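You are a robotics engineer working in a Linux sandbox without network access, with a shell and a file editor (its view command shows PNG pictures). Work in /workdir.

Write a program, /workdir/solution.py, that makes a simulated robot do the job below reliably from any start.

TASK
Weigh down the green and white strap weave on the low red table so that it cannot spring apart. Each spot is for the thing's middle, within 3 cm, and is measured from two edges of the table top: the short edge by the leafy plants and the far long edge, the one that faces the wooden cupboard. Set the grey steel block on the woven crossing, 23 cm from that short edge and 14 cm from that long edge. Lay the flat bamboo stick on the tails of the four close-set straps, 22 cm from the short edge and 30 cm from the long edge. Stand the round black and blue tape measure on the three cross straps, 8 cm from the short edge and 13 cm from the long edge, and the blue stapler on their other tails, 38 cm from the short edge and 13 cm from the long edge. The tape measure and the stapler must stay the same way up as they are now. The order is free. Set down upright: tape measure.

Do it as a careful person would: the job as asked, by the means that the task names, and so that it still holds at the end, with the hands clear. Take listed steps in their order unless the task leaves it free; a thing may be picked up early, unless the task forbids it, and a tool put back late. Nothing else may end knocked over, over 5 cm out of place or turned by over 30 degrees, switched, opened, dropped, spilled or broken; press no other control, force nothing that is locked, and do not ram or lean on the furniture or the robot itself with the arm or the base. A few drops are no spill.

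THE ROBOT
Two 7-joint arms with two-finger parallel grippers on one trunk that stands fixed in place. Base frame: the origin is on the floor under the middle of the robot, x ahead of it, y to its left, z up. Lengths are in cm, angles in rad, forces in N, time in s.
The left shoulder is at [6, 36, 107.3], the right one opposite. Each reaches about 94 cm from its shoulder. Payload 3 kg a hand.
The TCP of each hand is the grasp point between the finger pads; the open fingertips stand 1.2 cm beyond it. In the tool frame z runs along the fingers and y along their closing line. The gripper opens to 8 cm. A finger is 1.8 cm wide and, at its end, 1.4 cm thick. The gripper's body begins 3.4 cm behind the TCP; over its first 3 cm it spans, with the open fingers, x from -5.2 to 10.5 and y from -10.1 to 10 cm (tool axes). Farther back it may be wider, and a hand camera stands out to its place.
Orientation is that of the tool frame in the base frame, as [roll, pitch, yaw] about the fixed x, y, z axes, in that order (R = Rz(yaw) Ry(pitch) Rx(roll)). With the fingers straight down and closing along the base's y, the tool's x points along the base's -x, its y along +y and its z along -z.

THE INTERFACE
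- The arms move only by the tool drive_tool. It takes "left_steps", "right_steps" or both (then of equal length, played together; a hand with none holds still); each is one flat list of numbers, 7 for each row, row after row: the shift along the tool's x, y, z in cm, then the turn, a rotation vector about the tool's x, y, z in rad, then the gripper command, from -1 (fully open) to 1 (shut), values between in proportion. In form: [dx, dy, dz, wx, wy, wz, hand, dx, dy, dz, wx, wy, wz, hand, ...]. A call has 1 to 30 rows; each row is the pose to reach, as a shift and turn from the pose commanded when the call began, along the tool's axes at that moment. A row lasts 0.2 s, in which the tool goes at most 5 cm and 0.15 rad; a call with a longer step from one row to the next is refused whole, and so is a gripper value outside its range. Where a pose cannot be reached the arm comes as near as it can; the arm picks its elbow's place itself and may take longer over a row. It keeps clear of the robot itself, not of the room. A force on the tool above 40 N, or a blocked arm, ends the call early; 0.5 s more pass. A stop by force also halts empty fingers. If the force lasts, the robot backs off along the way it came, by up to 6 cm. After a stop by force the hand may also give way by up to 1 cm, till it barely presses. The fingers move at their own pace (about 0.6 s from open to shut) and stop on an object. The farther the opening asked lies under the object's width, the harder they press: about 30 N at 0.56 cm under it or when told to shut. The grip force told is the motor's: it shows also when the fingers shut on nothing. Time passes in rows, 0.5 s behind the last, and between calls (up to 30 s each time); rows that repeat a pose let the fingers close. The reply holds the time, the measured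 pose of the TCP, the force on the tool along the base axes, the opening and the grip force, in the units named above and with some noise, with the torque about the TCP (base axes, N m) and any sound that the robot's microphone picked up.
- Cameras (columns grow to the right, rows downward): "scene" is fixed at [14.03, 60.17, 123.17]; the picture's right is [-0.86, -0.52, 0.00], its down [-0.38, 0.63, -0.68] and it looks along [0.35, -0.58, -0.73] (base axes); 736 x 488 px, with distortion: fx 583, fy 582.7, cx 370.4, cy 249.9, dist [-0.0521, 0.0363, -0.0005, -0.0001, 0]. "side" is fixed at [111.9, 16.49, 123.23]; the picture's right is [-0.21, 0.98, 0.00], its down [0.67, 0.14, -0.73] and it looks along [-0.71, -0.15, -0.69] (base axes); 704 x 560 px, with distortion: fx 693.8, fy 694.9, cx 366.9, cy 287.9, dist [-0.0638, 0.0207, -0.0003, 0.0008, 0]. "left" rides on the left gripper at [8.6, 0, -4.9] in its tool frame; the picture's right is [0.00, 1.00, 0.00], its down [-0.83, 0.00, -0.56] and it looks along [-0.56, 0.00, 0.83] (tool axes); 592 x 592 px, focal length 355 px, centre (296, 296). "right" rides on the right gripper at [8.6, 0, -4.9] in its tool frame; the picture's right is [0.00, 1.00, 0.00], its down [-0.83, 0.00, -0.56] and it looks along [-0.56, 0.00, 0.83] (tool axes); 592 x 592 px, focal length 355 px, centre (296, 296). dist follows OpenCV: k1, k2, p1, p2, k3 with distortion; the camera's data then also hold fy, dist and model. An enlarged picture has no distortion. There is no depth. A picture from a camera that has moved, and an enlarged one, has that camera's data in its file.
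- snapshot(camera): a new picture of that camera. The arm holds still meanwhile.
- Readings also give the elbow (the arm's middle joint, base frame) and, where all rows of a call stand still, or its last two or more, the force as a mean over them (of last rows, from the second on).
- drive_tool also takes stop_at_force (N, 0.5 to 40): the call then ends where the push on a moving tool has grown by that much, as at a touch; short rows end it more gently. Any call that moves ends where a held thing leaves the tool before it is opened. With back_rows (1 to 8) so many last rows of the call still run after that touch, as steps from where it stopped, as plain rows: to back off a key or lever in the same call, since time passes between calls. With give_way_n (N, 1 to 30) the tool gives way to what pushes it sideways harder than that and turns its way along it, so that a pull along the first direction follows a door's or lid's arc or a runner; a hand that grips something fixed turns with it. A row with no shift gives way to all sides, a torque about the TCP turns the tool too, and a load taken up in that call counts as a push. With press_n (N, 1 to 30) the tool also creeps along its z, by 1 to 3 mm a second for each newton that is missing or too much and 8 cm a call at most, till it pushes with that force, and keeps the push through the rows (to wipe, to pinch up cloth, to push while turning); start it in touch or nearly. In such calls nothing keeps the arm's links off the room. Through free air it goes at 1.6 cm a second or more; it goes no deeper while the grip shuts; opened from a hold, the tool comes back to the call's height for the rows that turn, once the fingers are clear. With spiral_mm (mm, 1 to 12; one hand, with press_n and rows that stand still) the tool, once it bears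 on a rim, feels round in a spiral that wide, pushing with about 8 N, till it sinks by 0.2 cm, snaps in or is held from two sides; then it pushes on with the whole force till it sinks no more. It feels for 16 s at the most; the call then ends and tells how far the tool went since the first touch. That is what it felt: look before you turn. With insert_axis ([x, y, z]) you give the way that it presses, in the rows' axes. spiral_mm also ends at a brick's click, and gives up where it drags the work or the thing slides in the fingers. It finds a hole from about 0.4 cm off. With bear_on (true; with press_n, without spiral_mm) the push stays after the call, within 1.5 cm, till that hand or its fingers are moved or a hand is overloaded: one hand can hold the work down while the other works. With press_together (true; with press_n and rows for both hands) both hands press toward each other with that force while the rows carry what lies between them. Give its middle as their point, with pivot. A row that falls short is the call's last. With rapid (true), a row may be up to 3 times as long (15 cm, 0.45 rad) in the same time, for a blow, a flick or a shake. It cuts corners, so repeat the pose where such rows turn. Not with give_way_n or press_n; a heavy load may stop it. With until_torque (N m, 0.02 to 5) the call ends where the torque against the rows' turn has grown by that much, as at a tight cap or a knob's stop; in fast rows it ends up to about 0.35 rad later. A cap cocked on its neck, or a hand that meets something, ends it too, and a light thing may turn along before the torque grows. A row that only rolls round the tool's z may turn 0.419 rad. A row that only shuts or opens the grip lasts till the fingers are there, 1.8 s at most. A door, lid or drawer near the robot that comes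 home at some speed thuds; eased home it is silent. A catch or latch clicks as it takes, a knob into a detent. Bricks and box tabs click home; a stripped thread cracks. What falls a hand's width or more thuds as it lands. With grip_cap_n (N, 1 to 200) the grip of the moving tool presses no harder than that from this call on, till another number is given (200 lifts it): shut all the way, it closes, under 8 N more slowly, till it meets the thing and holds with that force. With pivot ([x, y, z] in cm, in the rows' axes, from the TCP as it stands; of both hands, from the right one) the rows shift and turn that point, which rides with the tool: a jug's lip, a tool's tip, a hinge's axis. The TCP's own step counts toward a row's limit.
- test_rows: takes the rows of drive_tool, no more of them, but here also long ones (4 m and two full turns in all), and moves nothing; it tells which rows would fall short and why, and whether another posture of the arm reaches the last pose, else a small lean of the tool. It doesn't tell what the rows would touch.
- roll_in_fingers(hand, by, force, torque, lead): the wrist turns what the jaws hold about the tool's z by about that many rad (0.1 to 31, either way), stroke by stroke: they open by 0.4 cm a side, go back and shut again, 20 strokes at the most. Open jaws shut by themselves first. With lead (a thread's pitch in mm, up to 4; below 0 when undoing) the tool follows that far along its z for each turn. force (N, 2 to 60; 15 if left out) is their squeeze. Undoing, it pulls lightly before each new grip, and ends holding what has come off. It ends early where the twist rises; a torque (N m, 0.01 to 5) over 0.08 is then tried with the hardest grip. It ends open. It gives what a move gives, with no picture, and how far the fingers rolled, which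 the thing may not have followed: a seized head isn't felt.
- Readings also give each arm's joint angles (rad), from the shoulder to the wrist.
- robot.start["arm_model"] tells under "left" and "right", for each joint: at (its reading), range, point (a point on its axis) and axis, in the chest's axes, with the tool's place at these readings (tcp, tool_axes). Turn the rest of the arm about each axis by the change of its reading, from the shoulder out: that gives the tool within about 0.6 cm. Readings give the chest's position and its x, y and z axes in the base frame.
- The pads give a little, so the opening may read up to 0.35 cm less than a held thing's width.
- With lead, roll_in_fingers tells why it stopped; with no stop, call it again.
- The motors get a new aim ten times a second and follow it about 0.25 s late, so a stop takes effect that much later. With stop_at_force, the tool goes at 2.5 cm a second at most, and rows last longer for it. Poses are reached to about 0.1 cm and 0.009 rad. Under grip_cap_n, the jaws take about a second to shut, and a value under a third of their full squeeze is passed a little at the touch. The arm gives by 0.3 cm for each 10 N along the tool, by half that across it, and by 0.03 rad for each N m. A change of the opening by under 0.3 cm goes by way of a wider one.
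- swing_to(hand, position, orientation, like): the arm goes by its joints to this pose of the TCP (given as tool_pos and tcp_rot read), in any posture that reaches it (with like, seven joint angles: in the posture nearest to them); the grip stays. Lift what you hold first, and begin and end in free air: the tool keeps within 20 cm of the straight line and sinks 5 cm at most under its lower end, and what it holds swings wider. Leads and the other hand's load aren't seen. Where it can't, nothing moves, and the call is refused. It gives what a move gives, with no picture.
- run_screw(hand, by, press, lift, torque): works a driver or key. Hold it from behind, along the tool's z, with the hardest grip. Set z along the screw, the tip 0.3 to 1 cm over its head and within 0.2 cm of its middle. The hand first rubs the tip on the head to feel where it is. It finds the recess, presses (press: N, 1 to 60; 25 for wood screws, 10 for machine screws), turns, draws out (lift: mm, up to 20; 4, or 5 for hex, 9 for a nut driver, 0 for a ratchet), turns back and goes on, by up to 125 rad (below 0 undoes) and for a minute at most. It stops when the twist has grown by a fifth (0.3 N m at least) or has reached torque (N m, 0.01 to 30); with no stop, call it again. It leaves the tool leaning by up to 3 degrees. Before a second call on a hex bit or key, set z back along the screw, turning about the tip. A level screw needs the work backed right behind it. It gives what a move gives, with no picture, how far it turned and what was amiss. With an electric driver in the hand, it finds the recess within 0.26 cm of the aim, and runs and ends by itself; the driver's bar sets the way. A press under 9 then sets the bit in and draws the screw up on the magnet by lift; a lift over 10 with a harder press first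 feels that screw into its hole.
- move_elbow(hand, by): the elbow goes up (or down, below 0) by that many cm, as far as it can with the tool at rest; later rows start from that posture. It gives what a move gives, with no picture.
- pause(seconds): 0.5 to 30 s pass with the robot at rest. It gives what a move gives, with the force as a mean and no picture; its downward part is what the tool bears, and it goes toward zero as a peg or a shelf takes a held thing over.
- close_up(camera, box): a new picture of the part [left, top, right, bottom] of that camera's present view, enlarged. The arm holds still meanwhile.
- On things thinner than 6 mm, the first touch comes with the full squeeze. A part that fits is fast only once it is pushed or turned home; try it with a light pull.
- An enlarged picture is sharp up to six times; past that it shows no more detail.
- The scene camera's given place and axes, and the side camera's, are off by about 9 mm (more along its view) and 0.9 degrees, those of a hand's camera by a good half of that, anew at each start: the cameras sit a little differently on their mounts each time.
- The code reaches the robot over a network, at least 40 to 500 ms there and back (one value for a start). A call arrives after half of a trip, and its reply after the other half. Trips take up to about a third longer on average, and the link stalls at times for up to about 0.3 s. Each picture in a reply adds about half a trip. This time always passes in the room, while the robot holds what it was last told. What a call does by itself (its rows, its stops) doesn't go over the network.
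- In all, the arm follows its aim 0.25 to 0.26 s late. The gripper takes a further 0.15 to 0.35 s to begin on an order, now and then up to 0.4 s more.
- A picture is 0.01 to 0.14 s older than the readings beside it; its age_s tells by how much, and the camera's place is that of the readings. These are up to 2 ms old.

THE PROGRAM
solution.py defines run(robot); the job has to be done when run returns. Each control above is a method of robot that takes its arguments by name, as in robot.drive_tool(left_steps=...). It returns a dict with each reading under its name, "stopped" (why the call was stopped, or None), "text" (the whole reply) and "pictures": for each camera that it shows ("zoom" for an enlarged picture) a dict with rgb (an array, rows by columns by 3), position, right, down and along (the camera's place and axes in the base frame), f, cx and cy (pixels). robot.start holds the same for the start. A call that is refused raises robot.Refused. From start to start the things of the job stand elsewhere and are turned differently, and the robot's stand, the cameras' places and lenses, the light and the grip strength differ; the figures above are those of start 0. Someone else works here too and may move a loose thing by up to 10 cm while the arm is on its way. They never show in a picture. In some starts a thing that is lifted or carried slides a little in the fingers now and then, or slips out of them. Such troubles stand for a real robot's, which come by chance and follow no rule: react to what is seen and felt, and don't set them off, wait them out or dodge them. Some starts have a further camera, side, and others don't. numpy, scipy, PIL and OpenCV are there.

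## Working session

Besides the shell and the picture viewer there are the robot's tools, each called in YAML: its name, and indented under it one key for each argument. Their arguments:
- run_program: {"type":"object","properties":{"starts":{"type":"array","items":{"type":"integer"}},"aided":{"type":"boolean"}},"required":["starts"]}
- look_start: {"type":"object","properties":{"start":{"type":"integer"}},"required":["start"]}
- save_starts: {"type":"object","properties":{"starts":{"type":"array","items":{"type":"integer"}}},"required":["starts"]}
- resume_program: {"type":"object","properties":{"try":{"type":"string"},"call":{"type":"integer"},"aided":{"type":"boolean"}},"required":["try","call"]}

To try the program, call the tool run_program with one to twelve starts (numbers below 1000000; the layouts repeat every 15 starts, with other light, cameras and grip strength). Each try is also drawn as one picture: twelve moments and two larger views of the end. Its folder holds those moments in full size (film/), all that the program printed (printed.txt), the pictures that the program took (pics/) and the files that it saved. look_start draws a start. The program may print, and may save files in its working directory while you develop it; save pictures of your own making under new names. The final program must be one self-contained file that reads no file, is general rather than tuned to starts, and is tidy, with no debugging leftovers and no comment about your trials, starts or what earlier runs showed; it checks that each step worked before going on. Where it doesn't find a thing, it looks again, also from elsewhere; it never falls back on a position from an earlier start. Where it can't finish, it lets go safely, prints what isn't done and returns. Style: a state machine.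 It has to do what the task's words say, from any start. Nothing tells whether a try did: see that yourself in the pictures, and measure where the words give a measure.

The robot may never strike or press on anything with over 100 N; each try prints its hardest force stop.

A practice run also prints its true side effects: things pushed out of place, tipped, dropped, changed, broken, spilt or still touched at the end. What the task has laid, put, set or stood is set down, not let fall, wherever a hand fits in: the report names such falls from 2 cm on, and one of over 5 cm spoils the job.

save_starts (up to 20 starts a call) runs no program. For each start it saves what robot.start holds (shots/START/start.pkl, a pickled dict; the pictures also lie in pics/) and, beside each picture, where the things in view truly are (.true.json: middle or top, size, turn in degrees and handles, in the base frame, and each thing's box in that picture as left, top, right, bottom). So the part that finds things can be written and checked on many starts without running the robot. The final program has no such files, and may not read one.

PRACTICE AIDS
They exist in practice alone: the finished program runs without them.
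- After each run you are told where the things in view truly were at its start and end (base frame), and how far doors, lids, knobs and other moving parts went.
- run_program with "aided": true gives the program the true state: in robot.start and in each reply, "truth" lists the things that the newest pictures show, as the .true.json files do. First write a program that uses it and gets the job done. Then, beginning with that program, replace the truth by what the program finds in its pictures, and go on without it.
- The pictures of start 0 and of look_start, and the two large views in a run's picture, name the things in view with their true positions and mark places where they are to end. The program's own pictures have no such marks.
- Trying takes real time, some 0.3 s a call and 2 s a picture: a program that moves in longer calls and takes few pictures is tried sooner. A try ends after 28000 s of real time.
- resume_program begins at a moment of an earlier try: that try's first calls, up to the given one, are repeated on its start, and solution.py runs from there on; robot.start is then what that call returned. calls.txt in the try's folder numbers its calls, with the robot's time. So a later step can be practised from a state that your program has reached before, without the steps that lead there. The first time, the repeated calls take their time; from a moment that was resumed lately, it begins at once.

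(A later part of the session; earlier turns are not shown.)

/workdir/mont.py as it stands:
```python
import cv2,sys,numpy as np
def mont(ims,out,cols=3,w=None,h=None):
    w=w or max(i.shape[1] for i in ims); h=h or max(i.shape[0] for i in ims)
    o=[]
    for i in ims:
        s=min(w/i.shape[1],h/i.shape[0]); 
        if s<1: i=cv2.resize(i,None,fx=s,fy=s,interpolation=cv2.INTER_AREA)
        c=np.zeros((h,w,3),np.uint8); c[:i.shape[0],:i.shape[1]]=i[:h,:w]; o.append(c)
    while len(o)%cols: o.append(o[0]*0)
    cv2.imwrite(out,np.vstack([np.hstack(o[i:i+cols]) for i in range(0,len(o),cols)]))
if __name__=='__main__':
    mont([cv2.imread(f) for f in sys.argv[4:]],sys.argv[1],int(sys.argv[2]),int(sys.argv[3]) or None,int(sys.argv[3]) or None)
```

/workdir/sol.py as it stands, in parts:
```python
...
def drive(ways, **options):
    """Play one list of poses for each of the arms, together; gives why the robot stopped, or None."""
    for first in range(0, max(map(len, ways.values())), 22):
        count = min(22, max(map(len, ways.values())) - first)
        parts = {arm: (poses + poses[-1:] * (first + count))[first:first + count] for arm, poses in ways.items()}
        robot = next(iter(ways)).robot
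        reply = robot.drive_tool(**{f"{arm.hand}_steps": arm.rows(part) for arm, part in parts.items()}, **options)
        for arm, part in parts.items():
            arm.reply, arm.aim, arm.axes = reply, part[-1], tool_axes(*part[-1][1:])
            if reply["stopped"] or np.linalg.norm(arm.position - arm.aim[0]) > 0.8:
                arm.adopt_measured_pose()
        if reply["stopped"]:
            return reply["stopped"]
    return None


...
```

run_program:
  starts: [40,41,42,43,44,45,46,47,48,49,50,51]
  aided: true

```text
start 40: the program ran to its end; ended at 202 s after 128 calls; force stops 0; side effects: none; picture: runs/012_start40/film.png
truly, at the start (base frame, cm): steel weight middle [69.2, 29.1, 53.3], turned 90.0 degrees; red table top top [50.0, 5.0, 52.0], turned 88.0 degrees; bamboo packing stick middle [35.1, -12.8, 52.5], turned 90.0 degrees; tape measure middle [41.3, 5.2, 55.3], turned 90.0 degrees; stapler middle [34.1, 10.1, 53.7], turned 90.0 degrees; far cross strap on the red table middle [56.8, -8.8, 52.2]; first long strap on the red table middle [57.6, -6.9, 52.1]; second long strap on the red table middle [53.7, -5.8, 52.1]; middle cross strap on the red table middle [59.8, -5.7, 52.1]; third long strap on the red table middle [59.2, -3.3, 52.6]; fourth long strap on the red table middle [56.1, -1.5, 52.1]; near cross strap on the red table middle [63.0, -2.9, 52.3]; spare strap on the red table middle [44.5, 14.7, 52.1]; low table middle [50.0, 5.0, 26.0], turned 88.0 degrees; stapler arm middle [34.1, 10.3, 56.2], turned to -0.0 degrees (shut 0.0, open 9.0)
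truly, at the end (base frame, cm): steel weight middle [57.3, -3.8, 53.4], turned 89.0 degrees; red table top top [50.0, 5.0, 52.0], turned 88.0 degrees; bamboo packing stick middle [41.3, -4.4, 52.5], turned 89.0 degrees; tape measure middle [58.1, -18.6, 55.4], turned -3.0 degrees; stapler middle [58.9, 11.3, 53.7], turned 179.0 degrees; stapler arm middle [58.8, 11.3, 56.2], turned to -0.0 degrees (shut 0.0, open 9.0); far cross strap on the red table middle [56.8, -8.8, 52.1]; spare strap on the red table middle [44.6, 14.9, 52.1]; second long strap on the red table middle [53.7, -5.8, 52.1]; first long strap on the red table middle [57.6, -6.9, 52.0]; middle cross strap on the red table middle [59.8, -5.7, 52.1]; third long strap on the red table middle [59.2, -3.4, 52.4]; fourth long strap on the red table middle [56.1, -1.5, 52.0]; near cross strap on the red table middle [63.0, -2.9, 52.3]; low table middle [50.0, 5.0, 26.0], turned 88.0 degrees
truly, parts that move: stapler arm turns from 0 (shut) to 9 (open) degrees: -0 at the start, -0 to -0 on the way, -0 at the end
Done: the tape measure is 0.3 cm from its spot.
Done: the steel block is 0.1 cm from its spot.
Done: the stapler is 0.2 cm from its spot.
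Done: the bamboo stick is 0.2 cm from its spot.

start 41: the program ran to its end; ended at 186 s after 132 calls; force stops 0; side effects: none; picture: runs/012_start41/film.png
truly, at the start (base frame, cm): steel weight middle [35.8, 24.1, 53.2], turned 90.0 degrees; red table top top [55.0, 0.0, 52.0], turned 88.0 degrees; bamboo packing stick middle [36.8, -18.1, 52.4], turned 90.0 degrees; tape measure middle [50.1, 1.7, 55.3], turned 90.0 degrees; stapler middle [42.0, 23.0, 53.6], turned 90.0 degrees; far cross strap on the red table middle [61.8, -13.8, 52.2]; first long strap on the red table middle [62.6, -11.9, 52.1]; second long strap on the red table middle [58.7, -10.8, 52.1]; middle cross strap on the red table middle [64.8, -10.7, 52.1]; third long strap on the red table middle [64.2, -8.3, 52.6]; fourth long strap on the red table middle [61.1, -6.5, 52.1]; stapler arm middle [42.0, 23.2, 56.1], turned to -0.0 degrees (shut 0.0, open 9.0); spare strap on the red table middle [49.5, 9.7, 52.1]; near cross strap on the red table middle [68.0, -7.9, 52.3]; low table middle [55.0, 0.0, 26.0], turned 88.0 degrees
truly, at the end (base frame, cm): steel weight middle [62.5, -8.5, 53.4], turned 88.0 degrees; red table top top [55.0, 0.0, 52.0], turned 88.0 degrees; bamboo packing stick middle [46.4, -9.0, 52.5], turned 88.0 degrees; tape measure middle [62.9, -23.6, 55.4], turned -4.0 degrees; stapler middle [64.2, 6.3, 53.7], turned 178.0 degrees; stapler arm middle [64.0, 6.3, 56.2], turned to -0.0 degrees (shut 0.0, open 9.0); far cross strap on the red table middle [61.8, -13.8, 52.1]; spare strap on the red table middle [49.5, 9.7, 52.1]; second long strap on the red table middle [58.7, -10.8, 52.1]; first long strap on the red table middle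 [62.6, -11.9, 52.0]; middle cross strap on the red table middle [64.8, -10.7, 52.1]; third long strap on the red table middle [64.2, -8.4, 52.4]; fourth long strap on the red table middle [61.1, -6.5, 52.0]; near cross strap on the red table middle [68.0, -7.9, 52.3]; low table middle [55.0, 0.0, 26.0], turned 88.0 degrees
truly, parts that move: stapler arm turns from 0 (shut) to 9 (open) degrees: -0 at the start, -0 to -0 on the way, -0 at the end
Done: the tape measure is 0.2 cm from its spot.
Done: the steel block is 0.0 cm from its spot.
Done: the stapler is 0.2 cm from its spot.
Done: the bamboo stick is 0.0 cm from its spot.

start 42: the program ran to its end; ended at 698 s after 385 calls; force stops 0; side effects: none; picture: runs/012_start42/film.png
truly, at the start (base frame, cm): steel weight middle [68.4, 2.2, 53.2], turned 90.0 degrees; red table top top [50.0, -5.0, 52.0], turned 88.0 degrees; bamboo packing stick middle [30.2, -28.7, 52.4], turned 90.0 degrees; tape measure middle [46.6, 11.0, 55.3], turned 90.0 degrees; stapler middle [31.5, 10.3, 53.6], turned 90.0 degrees; spare strap on the red table middle [44.5, 4.7, 52.1]; far cross strap on the red table middle [56.8, -18.8, 52.2]; low table middle [50.0, -5.0, 26.0], turned 88.0 degrees; first long strap on the red table middle [57.6, -16.9, 52.1]; fourth long strap on the red table middle [56.1, -11.5, 52.1]; middle cross strap on the red table middle [59.8, -15.7, 52.1]; stapler arm middle [31.5, 10.5, 56.1], turned to -0.0 degrees (shut 0.0, open 9.0); second long strap on the red table middle [53.7, -15.8, 52.1]; near cross strap on the red table middle [63.0, -12.9, 52.3]; third long strap on the red table middle [59.2, -13.3, 52.6]
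truly, at the end (base frame, cm): steel weight middle [57.4, -13.4, 53.4], turned 88.0 degrees; red table top top [50.0, -5.0, 52.0], turned 88.0 degrees; bamboo packing stick middle [41.4, -14.1, 52.4], turned 87.0 degrees; tape measure middle [57.9, -28.5, 55.4], turned -2.0 degrees; stapler middle [58.8, 1.6, 53.7], turned -2.0 degrees; far cross strap on the red table middle [56.9, -18.8, 52.1]; stapler arm middle [58.9, 1.6, 56.2], turned to -0.0 degrees (shut 0.0, open 9.0); second long strap on the red table middle [53.8, -15.8, 52.1]; first long strap on the red table middle [57.8, -17.2, 52.0]; spare strap on the red table middle [44.1, 4.4, 52.1]; middle cross strap on the red table middle [59.9, -15.7, 52.1]; third long strap on the red table middle [59.4, -13.4, 52.4]; fourth long strap on the red table middle [56.3, -11.6, 52.0]; near cross strap on the red table middle [63.1, -12.9, 52.3]; low table middle [50.0, -5.0, 26.0], turned 88.0 degrees
truly, parts that move: stapler arm turns from 0 (shut) to 9 (open) degrees: -0 at the start, -0 to 0.1 on the way, -0 at the end
The steel block has slid in the fingers; setting it down to take it afresh.
The steel block has slid in the fingers; setting it down to take it afresh.
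The steel block has slid in the fingers; setting it down to take it afresh.
The steel block has slid in the fingers; setting it down to take it afresh.
The stapler slipped out of the fingers.
The stapler has slid in the fingers; setting it down to take it afresh.
The stapler slipped out of the fingers.
The stapler has slid in the fingers; setting it down to take it afresh.
The stapler has slid in the fingers; setting it down to take it afresh.
The stapler has slid in the fingers; setting it down to take it afresh.
Done: the tape measure is 0.2 cm from its spot.
Done: the steel block is 0.2 cm from its spot.
Done: the stapler is 0.1 cm from its spot.
Done: the bamboo stick is 0.1 cm from its spot.

start 43: the program ran to its end; ended at 199 s after 135 calls; force stops 0; side effects: none; picture: runs/012_start43/film.png
truly, at the start (base frame, cm): steel weight middle [53.1, 25.6, 53.2], turned 90.0 degrees; red table top top [55.0, 5.0, 52.0], turned 88.0 degrees; bamboo packing stick middle [44.9, -19.2, 52.3], turned 90.0 degrees; tape measure middle [51.5, 9.4, 55.3], turned 90.0 degrees; stapler middle [41.8, 27.2, 53.6], turned 90.0 degrees; far cross strap on the red table middle [61.8, -8.8, 52.2]; second long strap on the red table middle [58.7, -5.8, 52.1]; first long strap on the red table middle [62.6, -7.0, 52.1]; middle cross strap on the red table middle [64.8, -5.7, 52.1]; third long strap on the red table middle [64.2, -3.4, 52.6]; fourth long strap on the red table middle [61.1, -1.6, 52.1]; near cross strap on the red table middle [68.0, -2.9, 52.3]; stapler arm middle [41.8, 27.3, 56.1], turned to -0.0 degrees (shut 0.0, open 9.0); low table middle [55.0, 5.0, 26.0], turned 88.0 degrees; spare strap on the red table middle [49.5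, 14.7, 52.1]
truly, at the end (base frame, cm): steel weight middle [62.5, -3.7, 53.4], turned 89.0 degrees; red table top top [55.0, 5.0, 52.0], turned 88.0 degrees; bamboo packing stick middle [46.5, -4.0, 52.5], turned 89.0 degrees; tape measure middle [63.0, -18.7, 55.4], turned -2.0 degrees; stapler middle [63.9, 11.3, 53.7], turned 179.0 degrees; stapler arm middle [63.8, 11.3, 56.2], turned to -0.0 degrees (shut 0.0, open 9.0); spare strap on the red table middle [49.5, 14.7, 52.1]; second long strap on the red table middle [58.7, -5.8, 52.1]; far cross strap on the red table middle [61.8, -8.8, 52.1]; first long strap on the red table middle [62.6, -7.0, 52.0]; middle cross strap on the red table middle [64.8, -5.7, 52.1]; fourth long strap on the red table middle [61.1, -1.6, 52.0]; third long strap on the red table middle [64.2, -3.4, 52.4]; near cross strap on the red table middle [68.0, -2.9, 52.3]; low table middle [55.0, 5.0, 26.0], turned 88.0 degrees
truly, parts that move: stapler arm turns from 0 (shut) to 9 (open) degrees: -0 at the start, -0 to -0 on the way, -0 at the end
Done: the tape measure is 0.2 cm from its spot.
Done: the steel block is 0.0 cm from its spot.
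Done: the stapler is 0.2 cm from its spot.
Done: the bamboo stick is 0.3 cm from its spot.

start 44: the program ran to its end; ended at 216 s after 129 calls; force stops 0; side effects: none; picture: runs/012_start44/film.png
truly, at the start (base frame, cm): steel weight middle [68.4, 5.4, 53.2], turned 90.0 degrees; red table top top [50.0, 0.0, 52.0], turned 88.0 degrees; bamboo packing stick middle [32.7, -20.6, 52.4], turned 90.0 degrees; tape measure middle [48.5, 13.5, 55.4], turned 90.0 degrees; stapler middle [34.6, 15.4, 53.6], turned 90.0 degrees; spare strap on the red table middle [44.5, 9.7, 52.1]; fourth long strap on the red table middle [56.1, -6.5, 52.1]; low table middle [50.0, 0.0, 26.0], turned 88.0 degrees; near cross strap on the red table middle [63.0, -7.9, 52.3]; third long strap on the red table middle [59.2, -8.3, 52.6]; stapler arm middle [34.6, 15.6, 56.1], turned to -0.0 degrees (shut 0.0, open 9.0); far cross strap on the red table middle [56.8, -13.8, 52.2]; middle cross strap on the red table middle [59.8, -10.7, 52.1]; first long strap on the red table middle [57.6, -11.9, 52.1]; second long strap on the red table middle [53.7, -10.8, 52.1]
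truly, at the end (base frame, cm): steel weight middle [57.4, -8.8, 53.4], turned 88.0 degrees; red table top top [50.0, 0.0, 52.0], turned 88.0 degrees; bamboo packing stick middle [41.4, -9.0, 52.5], turned 88.0 degrees; tape measure middle [57.9, -23.5, 55.4], turned -2.0 degrees; stapler middle [58.7, 6.4, 53.7], turned -2.0 degrees; stapler arm middle [58.8, 6.4, 56.2], turned to -0.0 degrees (shut 0.0, open 9.0); far cross strap on the red table middle [56.8, -13.8, 52.1]; second long strap on the red table middle [53.7, -10.8, 52.1]; spare strap on the red table middle [44.4, 9.7, 52.1]; first long strap on the red table middle [57.6, -11.9, 52.0]; middle cross strap on the red table middle [59.8, -10.7, 52.1]; third long strap on the red table middle [59.2, -8.4, 52.4]; fourth long strap on the red table middle [56.1, -6.5, 52.0]; near cross strap on the red table middle [63.0, -7.9, 52.3]; low table middle [50.0, 0.0, 26.0], turned 88.0 degrees
truly, parts that move: stapler arm turns from 0 (shut) to 9 (open) degrees: -0 at the start, -0 to -0 on the way, -0 at the end
Done: the tape measure is 0.2 cm from its spot.
Done: the steel block is 0.3 cm from its spot.
Done: the stapler is 0.2 cm from its spot.
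Done: the bamboo stick is 0.1 cm from its spot.

start 45: the program ran to its end; ended at 174 s after 127 calls; force stops 0; side effects: none; picture: runs/012_start45/film.png
truly, at the start (base frame, cm): steel weight middle [59.6, 31.8, 53.2], turned 90.0 degrees; red table top top [55.0, 5.0, 52.0], turned 88.0 degrees; bamboo packing stick middle [34.3, -17.5, 52.4], turned 90.0 degrees; tape measure middle [48.5, 11.3, 55.4], turned 90.0 degrees; stapler middle [37.7, 28.0, 53.6], turned 90.0 degrees; spare strap on the red table middle [49.5, 14.7, 52.1]; far cross strap on the red table middle [61.8, -8.8, 52.2]; second long strap on the red table middle [58.7, -5.8, 52.1]; first long strap on the red table middle [62.6, -6.9, 52.1]; stapler arm middle [37.7, 28.2, 56.1], turned to -0.0 degrees (shut 0.0, open 9.0); middle cross strap on the red table middle [64.8, -5.7, 52.1]; third long strap on the red table middle [64.2, -3.3, 52.6]; fourth long strap on the red table middle [61.1, -1.5, 52.1]; near cross strap on the red table middle [68.0, -2.9, 52.3]; low table middle [55.0, 5.0, 26.0], turned 88.0 degrees
truly, at the end (base frame, cm): steel weight middle [62.4, -3.7, 53.4], turned 88.0 degrees; red table top top [55.0, 5.0, 52.0], turned 88.0 degrees; bamboo packing stick middle [46.5, -3.9, 52.5], turned 88.0 degrees; tape measure middle [62.9, -18.6, 55.4], turned -2.0 degrees; stapler middle [64.1, 11.5, 53.7], turned 178.0 degrees; far cross strap on the red table middle [61.8, -8.8, 52.1]; stapler arm middle [63.9, 11.5, 56.2], turned to -0.0 degrees (shut 0.0, open 9.0); second long strap on the red table middle [58.7, -5.8, 52.1]; spare strap on the red table middle [49.5, 14.7, 52.1]; first long strap on the red table middle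 [62.6, -6.9, 52.0]; middle cross strap on the red table middle [64.8, -5.7, 52.1]; third long strap on the red table middle [64.2, -3.4, 52.4]; fourth long strap on the red table middle [61.1, -1.5, 52.0]; near cross strap on the red table middle [68.0, -2.9, 52.3]; low table middle [55.0, 5.0, 26.0], turned 88.0 degrees
truly, parts that move: stapler arm turns from 0 (shut) to 9 (open) degrees: -0 at the start, -0 to -0 on the way, -0 at the end
Done: the tape measure is 0.1 cm from its spot.
Done: the steel block is 0.1 cm from its spot.
Done: the stapler is 0.2 cm from its spot.
Done: the bamboo stick is 0.2 cm from its spot.

start 46: the program ran to its end; ended at 227 s after 156 calls; force stops 0; side effects: none; picture: runs/012_start46/film.png
truly, at the start (base frame, cm): steel weight middle [47.9, 8.2, 53.3], turned 90.0 degrees; red table top top [55.0, -5.0, 52.0], turned 88.0 degrees; bamboo packing stick middle [44.0, -28.0, 52.4], turned 90.0 degrees; tape measure middle [53.1, 3.6, 55.4], turned 90.0 degrees; stapler middle [38.8, 15.8, 53.6], turned 90.0 degrees; stapler arm middle [38.8, 16.0, 56.1], turned to -0.0 degrees (shut 0.0, open 9.0); spare strap on the red table middle [49.5, 4.7, 52.1]; second long strap on the red table middle [58.7, -15.8, 52.1]; far cross strap on the red table middle [61.8, -18.8, 52.2]; first long strap on the red table middle [62.6, -16.9, 52.1]; low table middle [55.0, -5.0, 26.0], turned 88.0 degrees; fourth long strap on the red table middle [61.1, -11.5, 52.1]; middle cross strap on the red table middle [64.8, -15.7, 52.1]; third long strap on the red table middle [64.2, -13.3, 52.6]; near cross strap on the red table middle [68.0, -12.9, 52.3]
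truly, at the end (base frame, cm): steel weight middle [62.7, -13.8, 53.4], turned 88.0 degrees; red table top top [55.0, -5.0, 52.0], turned 88.0 degrees; bamboo packing stick middle [46.5, -14.0, 52.5], turned 88.0 degrees; tape measure middle [63.2, -28.8, 55.4], turned -2.0 degrees; stapler middle [64.2, 1.3, 53.7], turned 179.0 degrees; far cross strap on the red table middle [61.8, -18.8, 52.1]; stapler arm middle [64.1, 1.3, 56.2], turned to -0.0 degrees (shut 0.0, open 9.0); second long strap on the red table middle [58.7, -15.8, 52.1]; spare strap on the red table middle [49.5, 4.7, 52.1]; first long strap on the red table middle [62.6, -16.9, 52.0]; middle cross strap on the red table middle [64.8, -15.7, 52.1]; third long strap on the red table middle [64.2, -13.3, 52.4]; fourth long strap on the red table middle [61.1, -11.5, 52.0]; near cross strap on the red table middle [68.0, -12.9, 52.3]; low table middle [55.0, -5.0, 26.0], turned 88.0 degrees
truly, parts that move: stapler arm turns from 0 (shut) to 9 (open) degrees: -0 at the start, -0 to -0 on the way, -0 at the end
Done: the tape measure is 0.2 cm from its spot.
Done: the steel block is 0.2 cm from its spot.
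Done: the stapler is 0.2 cm from its spot.
Done: the bamboo stick is 0.1 cm from its spot.

start 47: the program ran to its end; ended at 258 s after 179 calls; force stops 0; side effects: none; picture: runs/012_start47/film.png
truly, at the start (base frame, cm): steel weight middle [57.8, 11.0, 53.3], turned 90.0 degrees; red table top top [60.0, 0.0, 52.0], turned 88.0 degrees; bamboo packing stick middle [40.2, -22.0, 52.4], turned 90.0 degrees; tape measure middle [45.7, 3.7, 55.4], turned 90.0 degrees; stapler middle [52.3, 11.5, 53.7], turned 90.0 degrees; stapler arm middle [52.3, 11.7, 56.2], turned to -0.0 degrees (shut 0.0, open 9.0); spare strap on the red table middle [54.5, 9.7, 52.1]; far cross strap on the red table middle [66.8, -13.8, 52.2]; second long strap on the red table middle [63.7, -10.8, 52.1]; first long strap on the red table middle [67.6, -11.9, 52.1]; middle cross strap on the red table middle [69.8, -10.7, 52.1]; third long strap on the red table middle [69.2, -8.3, 52.6]; fourth long strap on the red table middle [66.1, -6.5, 52.1]; near cross strap on the red table middle [73.0, -7.9, 52.3]; low table middle [60.0, 0.0, 26.0], turned 88.0 degrees
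truly, at the end (base frame, cm): steel weight middle [67.3, -8.7, 53.4], turned 88.0 degrees; red table top top [60.0, 0.0, 52.0], turned 88.0 degrees; bamboo packing stick middle [51.2, -9.1, 52.5], turned 90.0 degrees; tape measure middle [67.8, -23.7, 55.4], turned -1.0 degrees; stapler middle [68.6, 6.3, 53.7], turned 179.0 degrees; stapler arm middle [68.4, 6.3, 56.2], turned to -0.0 degrees (shut 0.0, open 9.0); far cross strap on the red table middle [66.8, -13.9, 52.1]; second long strap on the red table middle [63.6, -10.9, 52.1]; spare strap on the red table middle [54.5, 9.7, 52.1]; first long strap on the red table middle [67.6, -12.0, 52.0]; middle cross strap on the red table middle [69.7, -10.7, 52.1]; third long strap on the red table middle [69.1, -8.4, 52.4]; fourth long strap on the red table middle [66.0, -6.6, 52.0]; near cross strap on the red table middle [72.9, -7.9, 52.3]; low table middle [60.0, 0.0, 26.0], turned 88.0 degrees
truly, parts that move: stapler arm turns from 0 (shut) to 9 (open) degrees: -0 at the start, -0 to -0 on the way, -0 at the end
The tape measure has slid in the fingers; setting it down to take it afresh.
The tape measure was not felt to meet the table.
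Done: the tape measure is 0.1 cm from its spot.
Done: the steel block is 0.1 cm from its spot.
Done: the stapler is 0.0 cm from its spot.
Done: the bamboo stick is 0.1 cm from its spot.

start 48: the program ran to its end; ended at 194 s after 129 calls; force stops 0; side effects: none; picture: runs/012_start48/film.png
truly, at the start (base frame, cm): steel weight middle [49.8, 25.6, 53.2], turned 90.0 degrees; red table top top [50.0, 0.0, 52.0], turned 88.0 degrees; bamboo packing stick middle [31.1, -9.0, 52.4], turned 90.0 degrees; tape measure middle [47.1, 13.0, 55.4], turned 90.0 degrees; stapler middle [35.3, 17.9, 53.6], turned 90.0 degrees; far cross strap on the red table middle [56.8, -13.8, 52.2]; second long strap on the red table middle [53.7, -10.8, 52.1]; first long strap on the red table middle [57.6, -11.9, 52.1]; middle cross strap on the red table middle [59.8, -10.7, 52.1]; third long strap on the red table middle [59.2, -8.3, 52.6]; fourth long strap on the red table middle [56.1, -6.5, 52.1]; near cross strap on the red table middle [63.0, -7.9, 52.3]; low table middle [50.0, 0.0, 26.0], turned 88.0 degrees; stapler arm middle [35.3, 18.1, 56.1], turned to -0.0 degrees (shut 0.0, open 9.0); spare strap on the red table middle [44.5, 9.7, 52.1]
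truly, at the end (base frame, cm): steel weight middle [57.5, -8.7, 53.4], turned 88.0 degrees; red table top top [50.0, 0.0, 52.0], turned 88.0 degrees; bamboo packing stick middle [41.5, -8.9, 52.5], turned 88.0 degrees; tape measure middle [57.9, -23.7, 55.4], turned -2.0 degrees; stapler middle [59.0, 6.4, 53.7], turned -2.0 degrees; stapler arm middle [59.1, 6.4, 56.2], turned to -0.0 degrees (shut 0.0, open 9.0); far cross strap on the red table middle [56.8, -13.8, 52.1]; second long strap on the red table middle [53.7, -10.8, 52.1]; spare strap on the red table middle [44.5, 9.7, 52.1]; first long strap on the red table middle [57.6, -11.9, 52.0]; middle cross strap on the red table middle [59.8, -10.7, 52.1]; third long strap on the red table middle [59.2, -8.3, 52.4]; fourth long strap on the red table middle [56.1, -6.5, 52.0]; near cross strap on the red table middle [63.0, -7.8, 52.3]; low table middle [50.0, 0.0, 26.0], turned 88.0 degrees
truly, parts that move: stapler arm turns from 0 (shut) to 9 (open) degrees: -0 at the start, -0 to -0 on the way, -0 at the end
Done: the tape measure is 0.1 cm from its spot.
Done: the steel block is 0.0 cm from its spot.
Done: the stapler is 0.2 cm from its spot.
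Done: the bamboo stick is 0.2 cm from its spot.

start 49: the program ran to its end; ended at 213 s after 153 calls; force stops 0; side effects: none; picture: runs/012_start49/film.png
truly, at the start (base frame, cm): steel weight middle [54.7, 21.5, 53.2], turned 90.0 degrees; red table top top [55.0, -5.0, 52.0], turned 88.0 degrees; bamboo packing stick middle [35.6, -12.8, 52.4], turned 90.0 degrees; tape measure middle [46.9, 3.7, 55.4], turned 90.0 degrees; stapler middle [56.3, 6.3, 53.7], turned 90.0 degrees; stapler arm middle [56.3, 6.5, 56.2], turned to -0.0 degrees (shut 0.0, open 9.0); second long strap on the red table middle [58.7, -15.8, 52.1]; far cross strap on the red table middle [61.8, -18.8, 52.2]; first long strap on the red table middle [62.6, -16.9, 52.1]; fourth long strap on the red table middle [61.1, -11.5, 52.1]; third long strap on the red table middle [64.2, -13.3, 52.6]; middle cross strap on the red table middle [64.8, -15.7, 52.1]; near cross strap on the red table middle [68.0, -12.9, 52.3]; spare strap on the red table middle [49.5, 4.7, 52.1]; low table middle [55.0, -5.0, 26.0], turned 88.0 degrees
truly, at the end (base frame, cm): steel weight middle [62.5, -13.3, 53.4], turned 88.0 degrees; red table top top [55.0, -5.0, 52.0], turned 88.0 degrees; bamboo packing stick middle [46.5, -14.2, 52.5], turned 88.0 degrees; tape measure middle [63.2, -28.6, 55.4], turned -2.0 degrees; stapler middle [64.1, 1.5, 53.7], turned 178.0 degrees; far cross strap on the red table middle [61.8, -18.8, 52.1]; stapler arm middle [64.0, 1.5, 56.2], turned to -0.0 degrees (shut 0.0, open 9.0); second long strap on the red table middle [58.7, -15.8, 52.1]; spare strap on the red table middle [49.5, 4.7, 52.1]; first long strap on the red table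 middle [62.6, -16.9, 52.0]; middle cross strap on the red table middle [64.8, -15.7, 52.1]; third long strap on the red table middle [64.2, -13.3, 52.4]; fourth long strap on the red table middle [61.1, -11.5, 52.0]; near cross strap on the red table middle [68.0, -12.9, 52.3]; low table middle [55.0, -5.0, 26.0], turned 88.0 degrees
truly, parts that move: stapler arm turns from 0 (shut) to 9 (open) degrees: -0 at the start, -0 to -0 on the way, -0 at the end
Done: the tape measure is 0.4 cm from its spot.
Done: the steel block is 0.3 cm from its spot.
Done: the stapler is 0.2 cm from its spot.
Done: the bamboo stick is 0.2 cm from its spot.

start 50: the program ran to its end; ended at 232 s after 134 calls; force stops 0; side effects: none; picture: runs/012_start50/film.png
truly, at the start (base frame, cm): steel weight middle [49.6, 14.0, 53.2], turned 90.0 degrees; red table top top [55.0, -5.0, 52.0], turned 88.0 degrees; bamboo packing stick middle [36.8, -22.6, 52.4], turned 91.0 degrees; tape measure middle [53.4, 1.2, 55.4], turned 90.0 degrees; stapler middle [44.3, 20.9, 53.6], turned 90.0 degrees; stapler arm middle [44.3, 21.0, 56.1], turned to -0.0 degrees (shut 0.0, open 9.0); far cross strap on the red table middle [61.8, -18.8, 52.2]; second long strap on the red table middle [58.7, -15.8, 52.1]; first long strap on the red table middle [62.6, -17.0, 52.1]; middle cross strap on the red table middle [64.8, -15.7, 52.1]; third long strap on the red table middle [64.2, -13.4, 52.6]; fourth long strap on the red table middle [61.1, -11.6, 52.1]; spare strap on the red table middle [49.5, 4.7, 52.1]; near cross strap on the red table middle [68.0, -12.9, 52.3]; low table middle [55.0, -5.0, 26.0], turned 88.0 degrees
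truly, at the end (base frame, cm): steel weight middle [62.6, -13.5, 53.4], turned 88.0 degrees; red table top top [55.0, -5.0, 52.0], turned 88.0 degrees; bamboo packing stick middle [46.6, -14.1, 52.5], turned 89.0 degrees; tape measure middle [63.0, -28.6, 55.4], turned -2.0 degrees; stapler middle [64.2, 1.3, 53.7], turned 178.0 degrees; stapler arm middle [64.1, 1.3, 56.2], turned to -0.0 degrees (shut 0.0, open 9.0); far cross strap on the red table middle [61.8, -18.8, 52.1]; second long strap on the red table middle [58.7, -15.8, 52.1]; spare strap on the red table middle [49.5, 4.7, 52.1]; first long strap on the red table middle [62.6, -17.0, 52.0]; middle cross strap on the red table middle [64.8, -15.7, 52.1]; third long strap on the red table middle [64.2, -13.4, 52.4]; fourth long strap on the red table middle [61.1, -11.6, 52.0]; near cross strap on the red table middle [68.0, -12.9, 52.3]; low table middle [55.0, -5.0, 26.0], turned 88.0 degrees
truly, parts that move: stapler arm turns from 0 (shut) to 9 (open) degrees: -0 at the start, -0 to -0 on the way, -0 at the end
Done: the tape measure is 0.2 cm from its spot.
Done: the steel block is 0.2 cm from its spot.
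Done: the stapler is 0.2 cm from its spot.
Done: the bamboo stick is 0.1 cm from its spot.

start 51: the program ran to its end; ended at 527 s after 287 calls; force stops 0; side effects: none; picture: runs/012_start51/film.png
truly, at the start (base frame, cm): steel weight middle [57.1, 15.8, 53.3], turned 90.0 degrees; red table top top [55.0, 0.0, 52.0], turned 88.0 degrees; bamboo packing stick middle [56.3, -22.4, 52.3], turned 90.0 degrees; tape measure middle [45.8, -0.3, 55.3], turned 90.0 degrees; stapler middle [50.6, 14.0, 53.6], turned 90.0 degrees; stapler arm middle [50.6, 14.2, 56.2], turned to -0.0 degrees (shut 0.0, open 9.0); spare strap on the red table middle [49.5, 9.7, 52.1]; far cross strap on the red table middle [61.8, -13.8, 52.2]; second long strap on the red table middle [58.7, -10.8, 52.1]; first long strap on the red table middle [62.6, -11.9, 52.1]; middle cross strap on the red table middle [64.8, -10.7, 52.1]; third long strap on the red table middle [64.2, -8.3, 52.6]; fourth long strap on the red table middle [61.1, -6.5, 52.1]; near cross strap on the red table middle [68.0, -7.9, 52.3]; low table middle [55.0, 0.0, 26.0], turned 88.0 degrees
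truly, at the end (base frame, cm): steel weight middle [62.4, -8.5, 53.4], turned 88.0 degrees; red table top top [55.0, 0.0, 52.0], turned 88.0 degrees; bamboo packing stick middle [46.4, -9.1, 52.5], turned 88.0 degrees; tape measure middle [63.0, -23.7, 55.4], turned 179.0 degrees; stapler middle [63.9, 6.3, 53.7], turned 179.0 degrees; stapler arm middle [63.7, 6.3, 56.2], turned to -0.0 degrees (shut 0.0, open 9.0); far cross strap on the red table middle [62.0, -13.8, 52.1]; second long strap on the red table middle [58.8, -10.8, 52.1]; spare strap on the red table middle [49.5, 9.8, 52.1]; first long strap on the red table middle [62.8, -11.9, 52.0]; middle cross strap on the red table middle [65.0, -10.7, 52.1]; third long strap on the red table middle [64.4, -8.3, 52.4]; fourth long strap on the red table middle [61.3, -6.5, 52.0]; near cross strap on the red table middle [68.1, -7.8, 52.3]; low table middle [55.0, 0.0, 26.0], turned 88.0 degrees
truly, parts that move: stapler arm turns from 0 (shut) to 9 (open) degrees: -0 at the start, -0 to -0 on the way, -0 at the end
The bamboo stick has slid in the fingers; setting it down to take it afresh.
The bamboo stick has slid in the fingers; setting it down to take it afresh.
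The bamboo stick has slid in the fingers; setting it down to take it afresh.
The bamboo stick has slid in the fingers; setting it down to take it afresh.
Done: the tape measure is 0.0 cm from its spot.
Done: the steel block is 0.2 cm from its spot.
Done: the stapler is 0.0 cm from its spot.
Done: the bamboo stick is 0.0 cm from its spot.
```

```bash
cd /workdir; python3 an.py 'runs/012*' | cut -c1-2500; python3 t_held.py runs/012_start42 runs/012_start47 runs/012_start51 | cut -c1-200
```

```text
runs/012_start40  
runs/012_start41  
runs/012_start42 saw block (2.02, 1.52, -0.07); 135 carry first long [ 57.7 -17.2  52.1] yNone tNone; saw block (1.72, 1.35, -0.04); saw block (1.75, 1.1, -0.07); saw block (0.09, 0.69, -0.14); saw block (1.93, 0.39, -0.23); saw block (0.05, 1.1, -0.06); 235 carry stap off [ 0.6 -2.6]->[ 3.5 -6.8] tilt 0; 235 carry spare strap [44.2  4.5 52.1] yNone tNone; saw stap (-0.14, 0.91, 0.15); saw stap (-0.06, 0.9, 0.14); saw stap (-0.09, 0.89, 0.14); saw stap (-0.12, 0.76, 0.13); saw stap (-0.09, 0.74, 0.13) {'The steel block has slid in the fingers; setting it down to take it afresh.': 4, 'The stapler slipped out of the fingers.': 2, 'The stapler has slid in the fingers; setting it down to take it afresh.': 4}
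runs/012_start43 saw stick (0.2, 0.75, 0.06) 
runs/012_start44  
runs/012_start45  
runs/012_start46  
runs/012_start47 saw stick (-0.08, 0.53, 0.04); saw tape (0.49, 4.51, 0.0) {'The tape measure has slid in the fingers; setting it down to take it afresh.': 1, 'The tape measure was not felt to meet the table.': 1}
runs/012_start48  
runs/012_start49 saw stick (0.08, 0.12, 0.05); saw stick (-0.28, 0.28, 0.04); saw block (0.37, 0.24, 0.08) 
runs/012_start50  
runs/012_start51 saw stick (0.19, 0.95, 0.18); saw stick (0.38, 1.98, 0.37); saw stick (0.18, 1.25, 0.19); saw stick (0.13, 0.97, 0.19); saw stick (0.16, 1.05, 0.19); saw stick (0.22, 0.94, 0.15); saw stick (0.28, 0.97, 0.16); saw tape (0.22, 0.68, 0.0) {'The bamboo stick has slid in the fingers; setting it down to take it afresh.': 4}

start42 tape m ref [-0.17 -0.55  0.  ] | -0.1,0.1,0 g1 (-0.0,0.0) | -0.0,-0.0,0 g0 (0.0,0.0) | -0.2,0.0,0 g2 (0.0,0.0) | -0.1,-0.1,0 g1 (0.0,0.1) | -0.2,0.4,0 g5 (-0.0,-0.0) 
start42 bamboo ref [-0.19  0.17  0.  ] | -0.0,0.0,0 g1 (-0.1,-0.0) | 0.0,0.1,-0 g0 (0.0,0.0) | 0.0,0.1,1 g1 (-0.1,0.0) 
start42 steel  ref [-0.19  0.29  0.  ] | 0.0,0.1,-0 g1 (0.1,-0.1) | -0.0,-0.1,1 g1 (-0.1,0.0) | 0.1,-0.2,1 g0 (0.0,-0.0) 
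start42 steel  ref [-1.69 -1.64  0.  ] | 1.7,1.4,-1 g48 (0.0,-0.0) 
start42 steel  ref [-1.5  -1.44  0.  ] | 1.7,1.3,-2 g42 (-0.1,0.0) 
start42 steel  ref [-1.51 -1.4   0.  ] | 1.9,1.2,-4 g39 (-0.0,-0.1) 
start42 steel  ref [-2.58 -1.43  0.  ] | 0.0,0.7,-6 g52 (-0.0,-0.0) 
start42 steel  ref [-1.43 -1.3   0.  ] | 1.6,0.9,-6 g37 (-0.1,-0.0) | 0.3,1.3,-5 g12 (-0.1,-0.0) 
start42 staple ref [-0.07  0.05  0.  ] | 0.0,0.0,-1 g1 (-0.0,-0.0) 
start42 staple ref [0.02 0.02 0.  ] | -0.1,1.0,9 g4 (-0.0,0.1) 
start42 staple ref [0.12 0.07 0.  ] 
start42 staple ref [-0.1   0.04  0.  ] | -0.1,0.9,9 g3 (-0.0,0.1) 
start42 staple ref [0.28 0.13 0.  ] | -0.1,0.9,9 g3 (0.0,-0.0) 
start42 staple ref [0.06 0.09 0.  ] | -0.1,0.9,9 g2 (-0.0,-0.0) 
start42 staple ref [0.11 0.12 0.  ] | -0.1,0.8,9 g2 (0.0,-0.0) | 0.0,-0.1,-1 g1 (-0.0,-0.1) | 0.0,-0.1,-1 g1 (0.1,-0.1) 
start47 bamboo ref [0.03 0.09 0.  ] | -0.1,0.2,1 g2 (0.0,0.0) | -0.1,0.2,2 g2 (0.1,0.0) | 0.1,0.2,1 g2 (0.1,0.0) 
start47 staple ref [ 0.14 -0.33  0.  ] | 0.0,-0.0,-0 g1 (0.1,0.1) | 0.1,0.0,1 g1 (0.0,0.1) | -0.1,0.1,1 g2 (-0.0,0.1) | -0.2,-0.1,1 g3 (-0.1,0.0) 
start47 tape m ref [-0.22 -0.6   0.  ] | -0.1,-0.1,0 g2 (-0.1,-0.0) | -0.2,-0.4,0 g2 (-0.1,0.1) | -0.0,-0.1,0 g2 (-0.0,-0.0) | 0.3,4.1,0 g28 (0.4,4.5) 
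start47 tape m ref [-0.44 -0.9   0.  ] | 0.0,0.0,0 g1 (0.0,-0.1) | 0.0,-0.1,0 g1 (0.1,-0.1) | -0.0,0.1,0 g1 (0.0,-0.1) 
start47 steel  ref [-0.02 -0.04  0.  ] | 0.0,-0.1,-2 g3 (0.1,0.0) | -0.7,-0.3,-6 g16 (0.1,0.1) | -0.0,-0.1,-1 g2 (0.1,-0.0) 
start47 staple ref [ 0.04 -0.09  0.  ] | 0.0,-0.1,0 g1 (0.1,-0.1) | -0.0,-0.2,1 g3 (-0.0,-0.1) | 0.1,-0.2,-1 g2 (0.0,-0.0) 
start51 staple ref [ 0.03 -0.18  0.  ] | -0.0,-0.0,0 g1 (0.1,0.0) | -0.0,-0.1,1 g2 (0.0,-0.0) | -0.0,-0.1,-1 g2 (-0.0,-0.0) 
start51 tape m ref [ 0.18 -0.1   0.  ] | -0.0,-0.1,0 g1 (-0.0,-0.0) | -0.2,-0.7,0 g1 (0.1,-0.1) | 0.0,-1.0,0 g4 (0.0,0.1) 
start51 bamboo ref [0.15 0.08 0.  ] | 0.2,0.9,9 g3 (-0.0,0.1) 
start51 bamboo ref [-0.04 -0.01  0.  ] | 0.4,1.9,21 g8 (-0.0,0.0) 
start51 bamboo ref [-0.06 -0.16  0.  ] | 0.2,1.0,9 g8 (-0.1,0.1) 
start51 bamboo ref [-0.09 -0.13  0.  ] | 0.2,1.0,9 g4 (0.0,0.0) 
start51 bamboo ref [-0.03 -0.11  0.  ] | 0.1,0.8,9 g3 (0.1,-0.1) | 0.2,0.9,8 g4 (0.1,-0.0) | 0.3,1.1,10 g8 (0.1,-0.1) 
start51 tape m ref [ 0.43 -1.26  0.  ] | 0.2,0.3,0 g4 (0.0,-0.1) | 0.1,0.7,0 g6 (0.0,-0.0) | -0.0,-0.1,0 g4 (-0.0,-0.0) 
start51 steel  ref [-0.02  0.23  0.  ] | -0.2,-0.3,6 g4 (-0.0,0.1) | -0.1,-0.5,6 g2 (-0.1,0.0) | -0.0,-0.1,1 g2 (-0.1,-0.1) 
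start51 steel  ref [0.16 0.24 0.  ] | 0.0,-0.1,-1 g1 (0.0,-0.0) | -0.1,-0.2,-1 g1 (0.1,0.0) | -1.3,-0.3,-1 g24 (0.0,-0.0) | -0.0,-0.3,0 g4 (0.1,-0.2) 
```

```bash
cd /workdir && grep -n "" runs/012_start42/log.txt | awk -F: '{print}' | sed -n '/^[0-9]*:225 /,/^[0-9]*:285 /p' | grep -v "LOG ('bare\|test_rows" | cut -c1-230 | sed 's/drive_tool //; s/^[0-9]*://' | head -90
```

```text
225 snapshot right
226 snapshot left
   LOG ('stapler', ([31.5, 10.3]), (0.99), (1.82), (1.0))
   move stapler right Grip(along=np.float64(0.5), height=4.1, twist=0.0) [31.5  10.34 52.02] -> [58.9  1.5 52. ] yaw 358 cost 0.65
   route [31.5 10.8 60.3],90 [45.4  6.2 60.3],44 [45.4  6.2 60.3],44 [59.4  1.5 60.3],-2
== grasp cpu=35.1
227 r n=4 p=[31.41, 10.83, 60.95] F=[-0.1, -0.1, -0.1] gap=5.52 gf=0.1 T=[0.04, 0.01, 0.01] t=424.6   
228 r n=1 p=[31.59, 10.96, 61.01] F=[0.7, -0.2, -0.8] gap=5.52 gf=0.1 T=[-0.05, 0.02, 0.03] t=425.8   
229 r n=10 p=[31.53, 10.9, 56.16] F=[0.5, 0.6, -0.6] gap=5.52 gf=0.0 T=[-0.02, 0.02, 0.0] t=428.8 4.0  
230 r n=2 p=[31.52, 10.9, 56.18] F=[0.0, -0.4, 0.6] gap=3.54 gf=7.4 T=[0.04, 0.02, -0.05] t=431.0   
231 r n=2 p=[31.52, 10.9, 56.18] F=[-0.4, 0.8, -0.8] gap=3.53 gf=35.4 T=[-0.07, 0.0, -0.06] t=432.6   
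232 snapshot right
   LOG ('held', ([-0.1 ,  0.02,  0.  ]), (0.015))
== carry cpu=35.3
233 r n=7 p=[31.55, 10.93, 60.48] F=[0.9, 0.0, -3.1] gap=3.53 gf=35.5 T=[-0.01, 0.08, -0.03] t=435.8    <stap (31.5, 10.3, 57.9) y90.0 t0 >
234 snapshot right
   LOG ('held', ([ 0.04,  0.05, -0.02]), (0.008))
== carry cpu=35.4
235 r n=8 p=[42.56, 7.01, 60.41] F=[-0.7, 0.1, 0.2] gap=0.0 gf=27.8 T=[0.01, 0.0, -0.01] t=439.9  stopped in row 8 (right hand): the held thing left the tool; the commanded pose is now the measured one  <stap (39.1,
PRINT The stapler slipped out of the fingers.
== recover cpu=35.4
236 r n=2 p=[42.52, 7.09, 62.98] F=[-0.3, -0.2, 0.1] gap=0.0 gf=28.0 T=[0.02, -0.01, -0.01] t=441.3   
237 r n=4 p=[42.57, 7.05, 67.01] F=[0.4, -0.1, 0.6] gap=8.0 gf=0.0 T=[0.01, 0.01, -0.01] t=443.1   
== find cpu=35.4
238 l n=13 p=[47.45, 19.13, 85.97] F=[0.2, 0.0, 0.6] gap=7.99 gf=0.2 r n=13 p=[47.74, -28.67, 85.98] F=[0.6, 0.1, -0.2] gap=8.0 gf=0.0 t=446.7   
239 snapshot left
240 snapshot right
   LOG ('stapler', ([39. ,  6.5]), (0.92), (1.73), (2.0))
   LOG ('tape measure', ([ 58. , -28.3]), (0.83), (1.56), (1.8))
   LOG ('tape measure', ([ 58. , -28.3]), (0.82), (1.56), (1.8))
   LOG ('steel block', ([ 57.3, -13.1]), (0.98), (0.68), (2.0))
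   LOG ('steel block', ([ 57.3, -13.2]), (0.98), (0.7), (2.0))
   LOG ('bamboo stick', ([ 41.4, -14. ]), (0.97), (1.82), (2.0))
   things stapler:[39.   6.5],62,miss 20.5; tape measure:[ 58.  -28.3],357,miss 0.2; steel block:[ 57.3 -13.2],90,miss 0.3; bamboo stick:[ 41.4 -14. ],87,miss 0.1; h=52.02
== plan cpu=38.1
   move stapler right Grip(along=np.float64(0.5), height=4.1, twist=0.0) [39.    6.54 52.02] -> [58.9  1.5 52. ] yaw 358 cost 0.56
== approach cpu=38.2
241 l n=5 p=[38.36, 35.91, 89.08] F=[0.2, 0.1, 0.0] gap=7.99 gf=0.0 T=[0.03, -0.03, 0.04] t=452.9   
244 r n=12 p=[38.98, 7.01, 63.01] F=[-0.1, 0.6, 0.2] gap=8.0 gf=0.1 T=[0.01, 0.02, -0.01] t=457.6   
245 snapshot right
246 snapshot left
   LOG ('stapler', ([39.1,  6.5]), (0.95), (1.8), (1.0))
   move stapler right Grip(along=np.float64(0.5), height=4.1, twist=0.0) [39.1   6.47 52.02] -> [58.9  1.5 52. ] yaw 358 cost 0.56
   route [39.3  6.9 60.3],63 [49.3  4.2 60.3],30 [49.3  4.2 60.3],30 [59.4  1.5 60.3],-2
== grasp cpu=38.5
247 r n=4 p=[39.31, 6.83, 61.01] F=[-0.9, -0.3, -0.8] gap=5.41 gf=0.0 T=[-0.02, 0.01, 0.03] t=461.0   
248 r n=1 p=[39.35, 6.96, 61.04] F=[0.2, -0.3, 0.2] gap=5.41 gf=0.1 T=[-0.01, 0.06, -0.01] t=462.3   
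249 r n=10 p=[39.23, 7.0, 56.11] F=[-0.3, -0.8, -0.1] gap=5.41 gf=0.0 T=[0.0, -0.04, -0.04] t=465.3 4.0  
250 r n=2 p=[39.25, 6.97, 56.11] F=[0.9, -0.2, 0.5] gap=3.58 gf=6.1 T=[-0.02, 0.01, -0.02] t=467.1   
251 r n=2 p=[39.26, 6.97, 56.11] F=[1.0, -0.7, 0.9] gap=3.54 gf=35.0 T=[0.02, 0.04, 0.01] t=469.1   
252 snapshot right
   LOG ('held', ([0.02, 0.02, 0.  ]), (0.001))
== carry cpu=38.6
253 r n=7 p=[39.32, 7.04, 60.37] F=[0.4, -0.3, -2.2] gap=3.54 gf=35.0 T=[-0.04, 0.02, 0.0] t=472.3    <stap (39.1, 6.5, 57.9) y62.0 t1 >
254 snapshot right
PRINT The stapler has slid in the fingers; setting it down to take it afresh.
   LOG ('held', ([-0.14,  0.91,  0.15]), (0.033))
== set_down cpu=38.7
255 r n=1 p=[39.35, 7.12, 60.28] F=[-0.7, -0.4, -2.0] gap=3.54 gf=35.5 T=[-0.01, 0.0, -0.01] t=474.2   
256 r n=1 p=[39.33, 7.02, 60.35] F=[0.2, 0.4, -2.8] gap=3.54 gf=34.7 T=[-0.02, 0.02, 0.0] t=475.5   
257 r n=4 p=[39.28, 7.06, 59.39] F=[-0.1, -0.4, -1.8] gap=3.54 gf=35.5 T=[0.04, 0.04, 0.01] t=477.2 2.5   <stap (39.0, 6.5, 57.0) y62.0 t1 >
258 r n=22 p=[39.24, 7.05, 57.2] F=[0.8, 0.2, -1.5] gap=3.54 gf=34.8 T=[0.01, -0.03, -0.02] t=482.6 2.5   <stap (39.0, 6.5, 54.7) y62.0 t1 >
259 r n=20 p=[39.28, 7.02, 56.16] F=[-0.1, -0.5, -1.8] gap=3.54 gf=35.3 T=[0.02, 0.0, 0.03] t=486.2 2.5 stopped in row 13 (right hand): the force on the tool changed by as much as was asked; the commanded pose now l
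260 r n=2 p=[39.27, 7.03, 56.16] F=[0.3, 1.2, -0.4] gap=4.04 gf=0.1 T=[0.03, -0.04, 0.06] t=488.0   
261 r n=2 p=[39.27, 7.03, 56.15] F=[0.2, 0.1, -0.4] gap=5.44 gf=0.0 T=[-0.01, 0.02, 0.01] t=490.0   
262 r n=5 p=[39.27, 7.05, 60.99] F=[-0.8, -0.1, -0.5] gap=5.44 gf=0.1 T=[-0.01, -0.01, -0.02] t=492.0   
263 r n=4 p=[39.31, 6.84, 63.97] F=[-0.2, -0.2, 0.1] gap=7.99 gf=0.0 T=[-0.04, -0.03, 0.01] t=493.8   
== inspect cpu=38.7
264 snapshot right
265 r n=1 p=[39.36, 6.86, 67.08] F=[0.5, 0.4, 0.8] gap=7.99 gf=0.0 T=[0.02, -0.02, 0.01] t=495.9   
   LOG ('stapler', ([39. ,  6.5]), (0.94), (1.81), (1.0))
   things stapler:[39.   6.5],62,miss 20.5; tape measure:[ 58.  -28.3],357,miss 0.2; steel block:[ 57.3 -13.2],90,miss 0.3; bamboo stick:[ 41.4 -14. ],87,miss 0.1; h=52.02
== plan cpu=38.9
   move stapler right Grip(along=np.float64(0.5), height=4.1, twist=0.0) [39.02  6.53 52.02] -> [58.9  1.5 52. ] yaw 358 cost 0.56
== approach cpu=38.9
268 r n=2 p=[39.37, 6.99, 63.05] F=[0.4, 0.7, 0.9] gap=7.99 gf=0.1 T=[0.0, -0.01, 0.02] t=498.5   
269 snapshot right
270 snapshot left
   LOG ('stapler', ([39. ,  6.4]), (0.93), (1.8), (1.0))
   move stapler right Grip(along=np.float64(0.5), height=4.1, twist=0.0) [38.98  6.45 52.02] -> [58.9  1.5 52. ] yaw 358 cost 0.55
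   route [39.2  6.9 60.3],62 [49.3  4.2 60.3],30 [49.3  4.2 60.3],30 [59.4  1.5 60.3],-2
== grasp cpu=39.1
271 r n=4 p=[39.23, 6.92, 60.95] F=[0.6, -0.2, -0.7] gap=5.41 gf=0.0 T=[0.01, 0.03, -0.01] t=502.1   
272 r n=1 p=[39.29, 6.83, 61.09] F=[-0.4, -0.2, -0.1] gap=5.41 gf=0.0 T=[0.01, -0.02, 0.03] t=503.2   
273 r n=10 p=[39.28, 6.89, 56.18] F=[-0.7, 0.1, 0.0] gap=5.41 gf=0.0 T=[0.01, -0.01, 0.0] t=506.2 4.0  
274 r n=2 p=[39.29, 6.9, 56.21] F=[0.1, 0.5, 0.8] gap=3.55 gf=5.4 T=[-0.01, -0.02, 0.02] t=508.0   
275 r n=2 p=[39.28, 6.9, 56.21] F=[-0.4, 0.6, 0.8] gap=3.55 gf=34.9 T=[-0.02, -0.04, -0.01] t=509.5   
276 snapshot right
   LOG ('held', ([0.1 , 0.05, 0.  ]), (0.014))
== carry cpu=39.3
```

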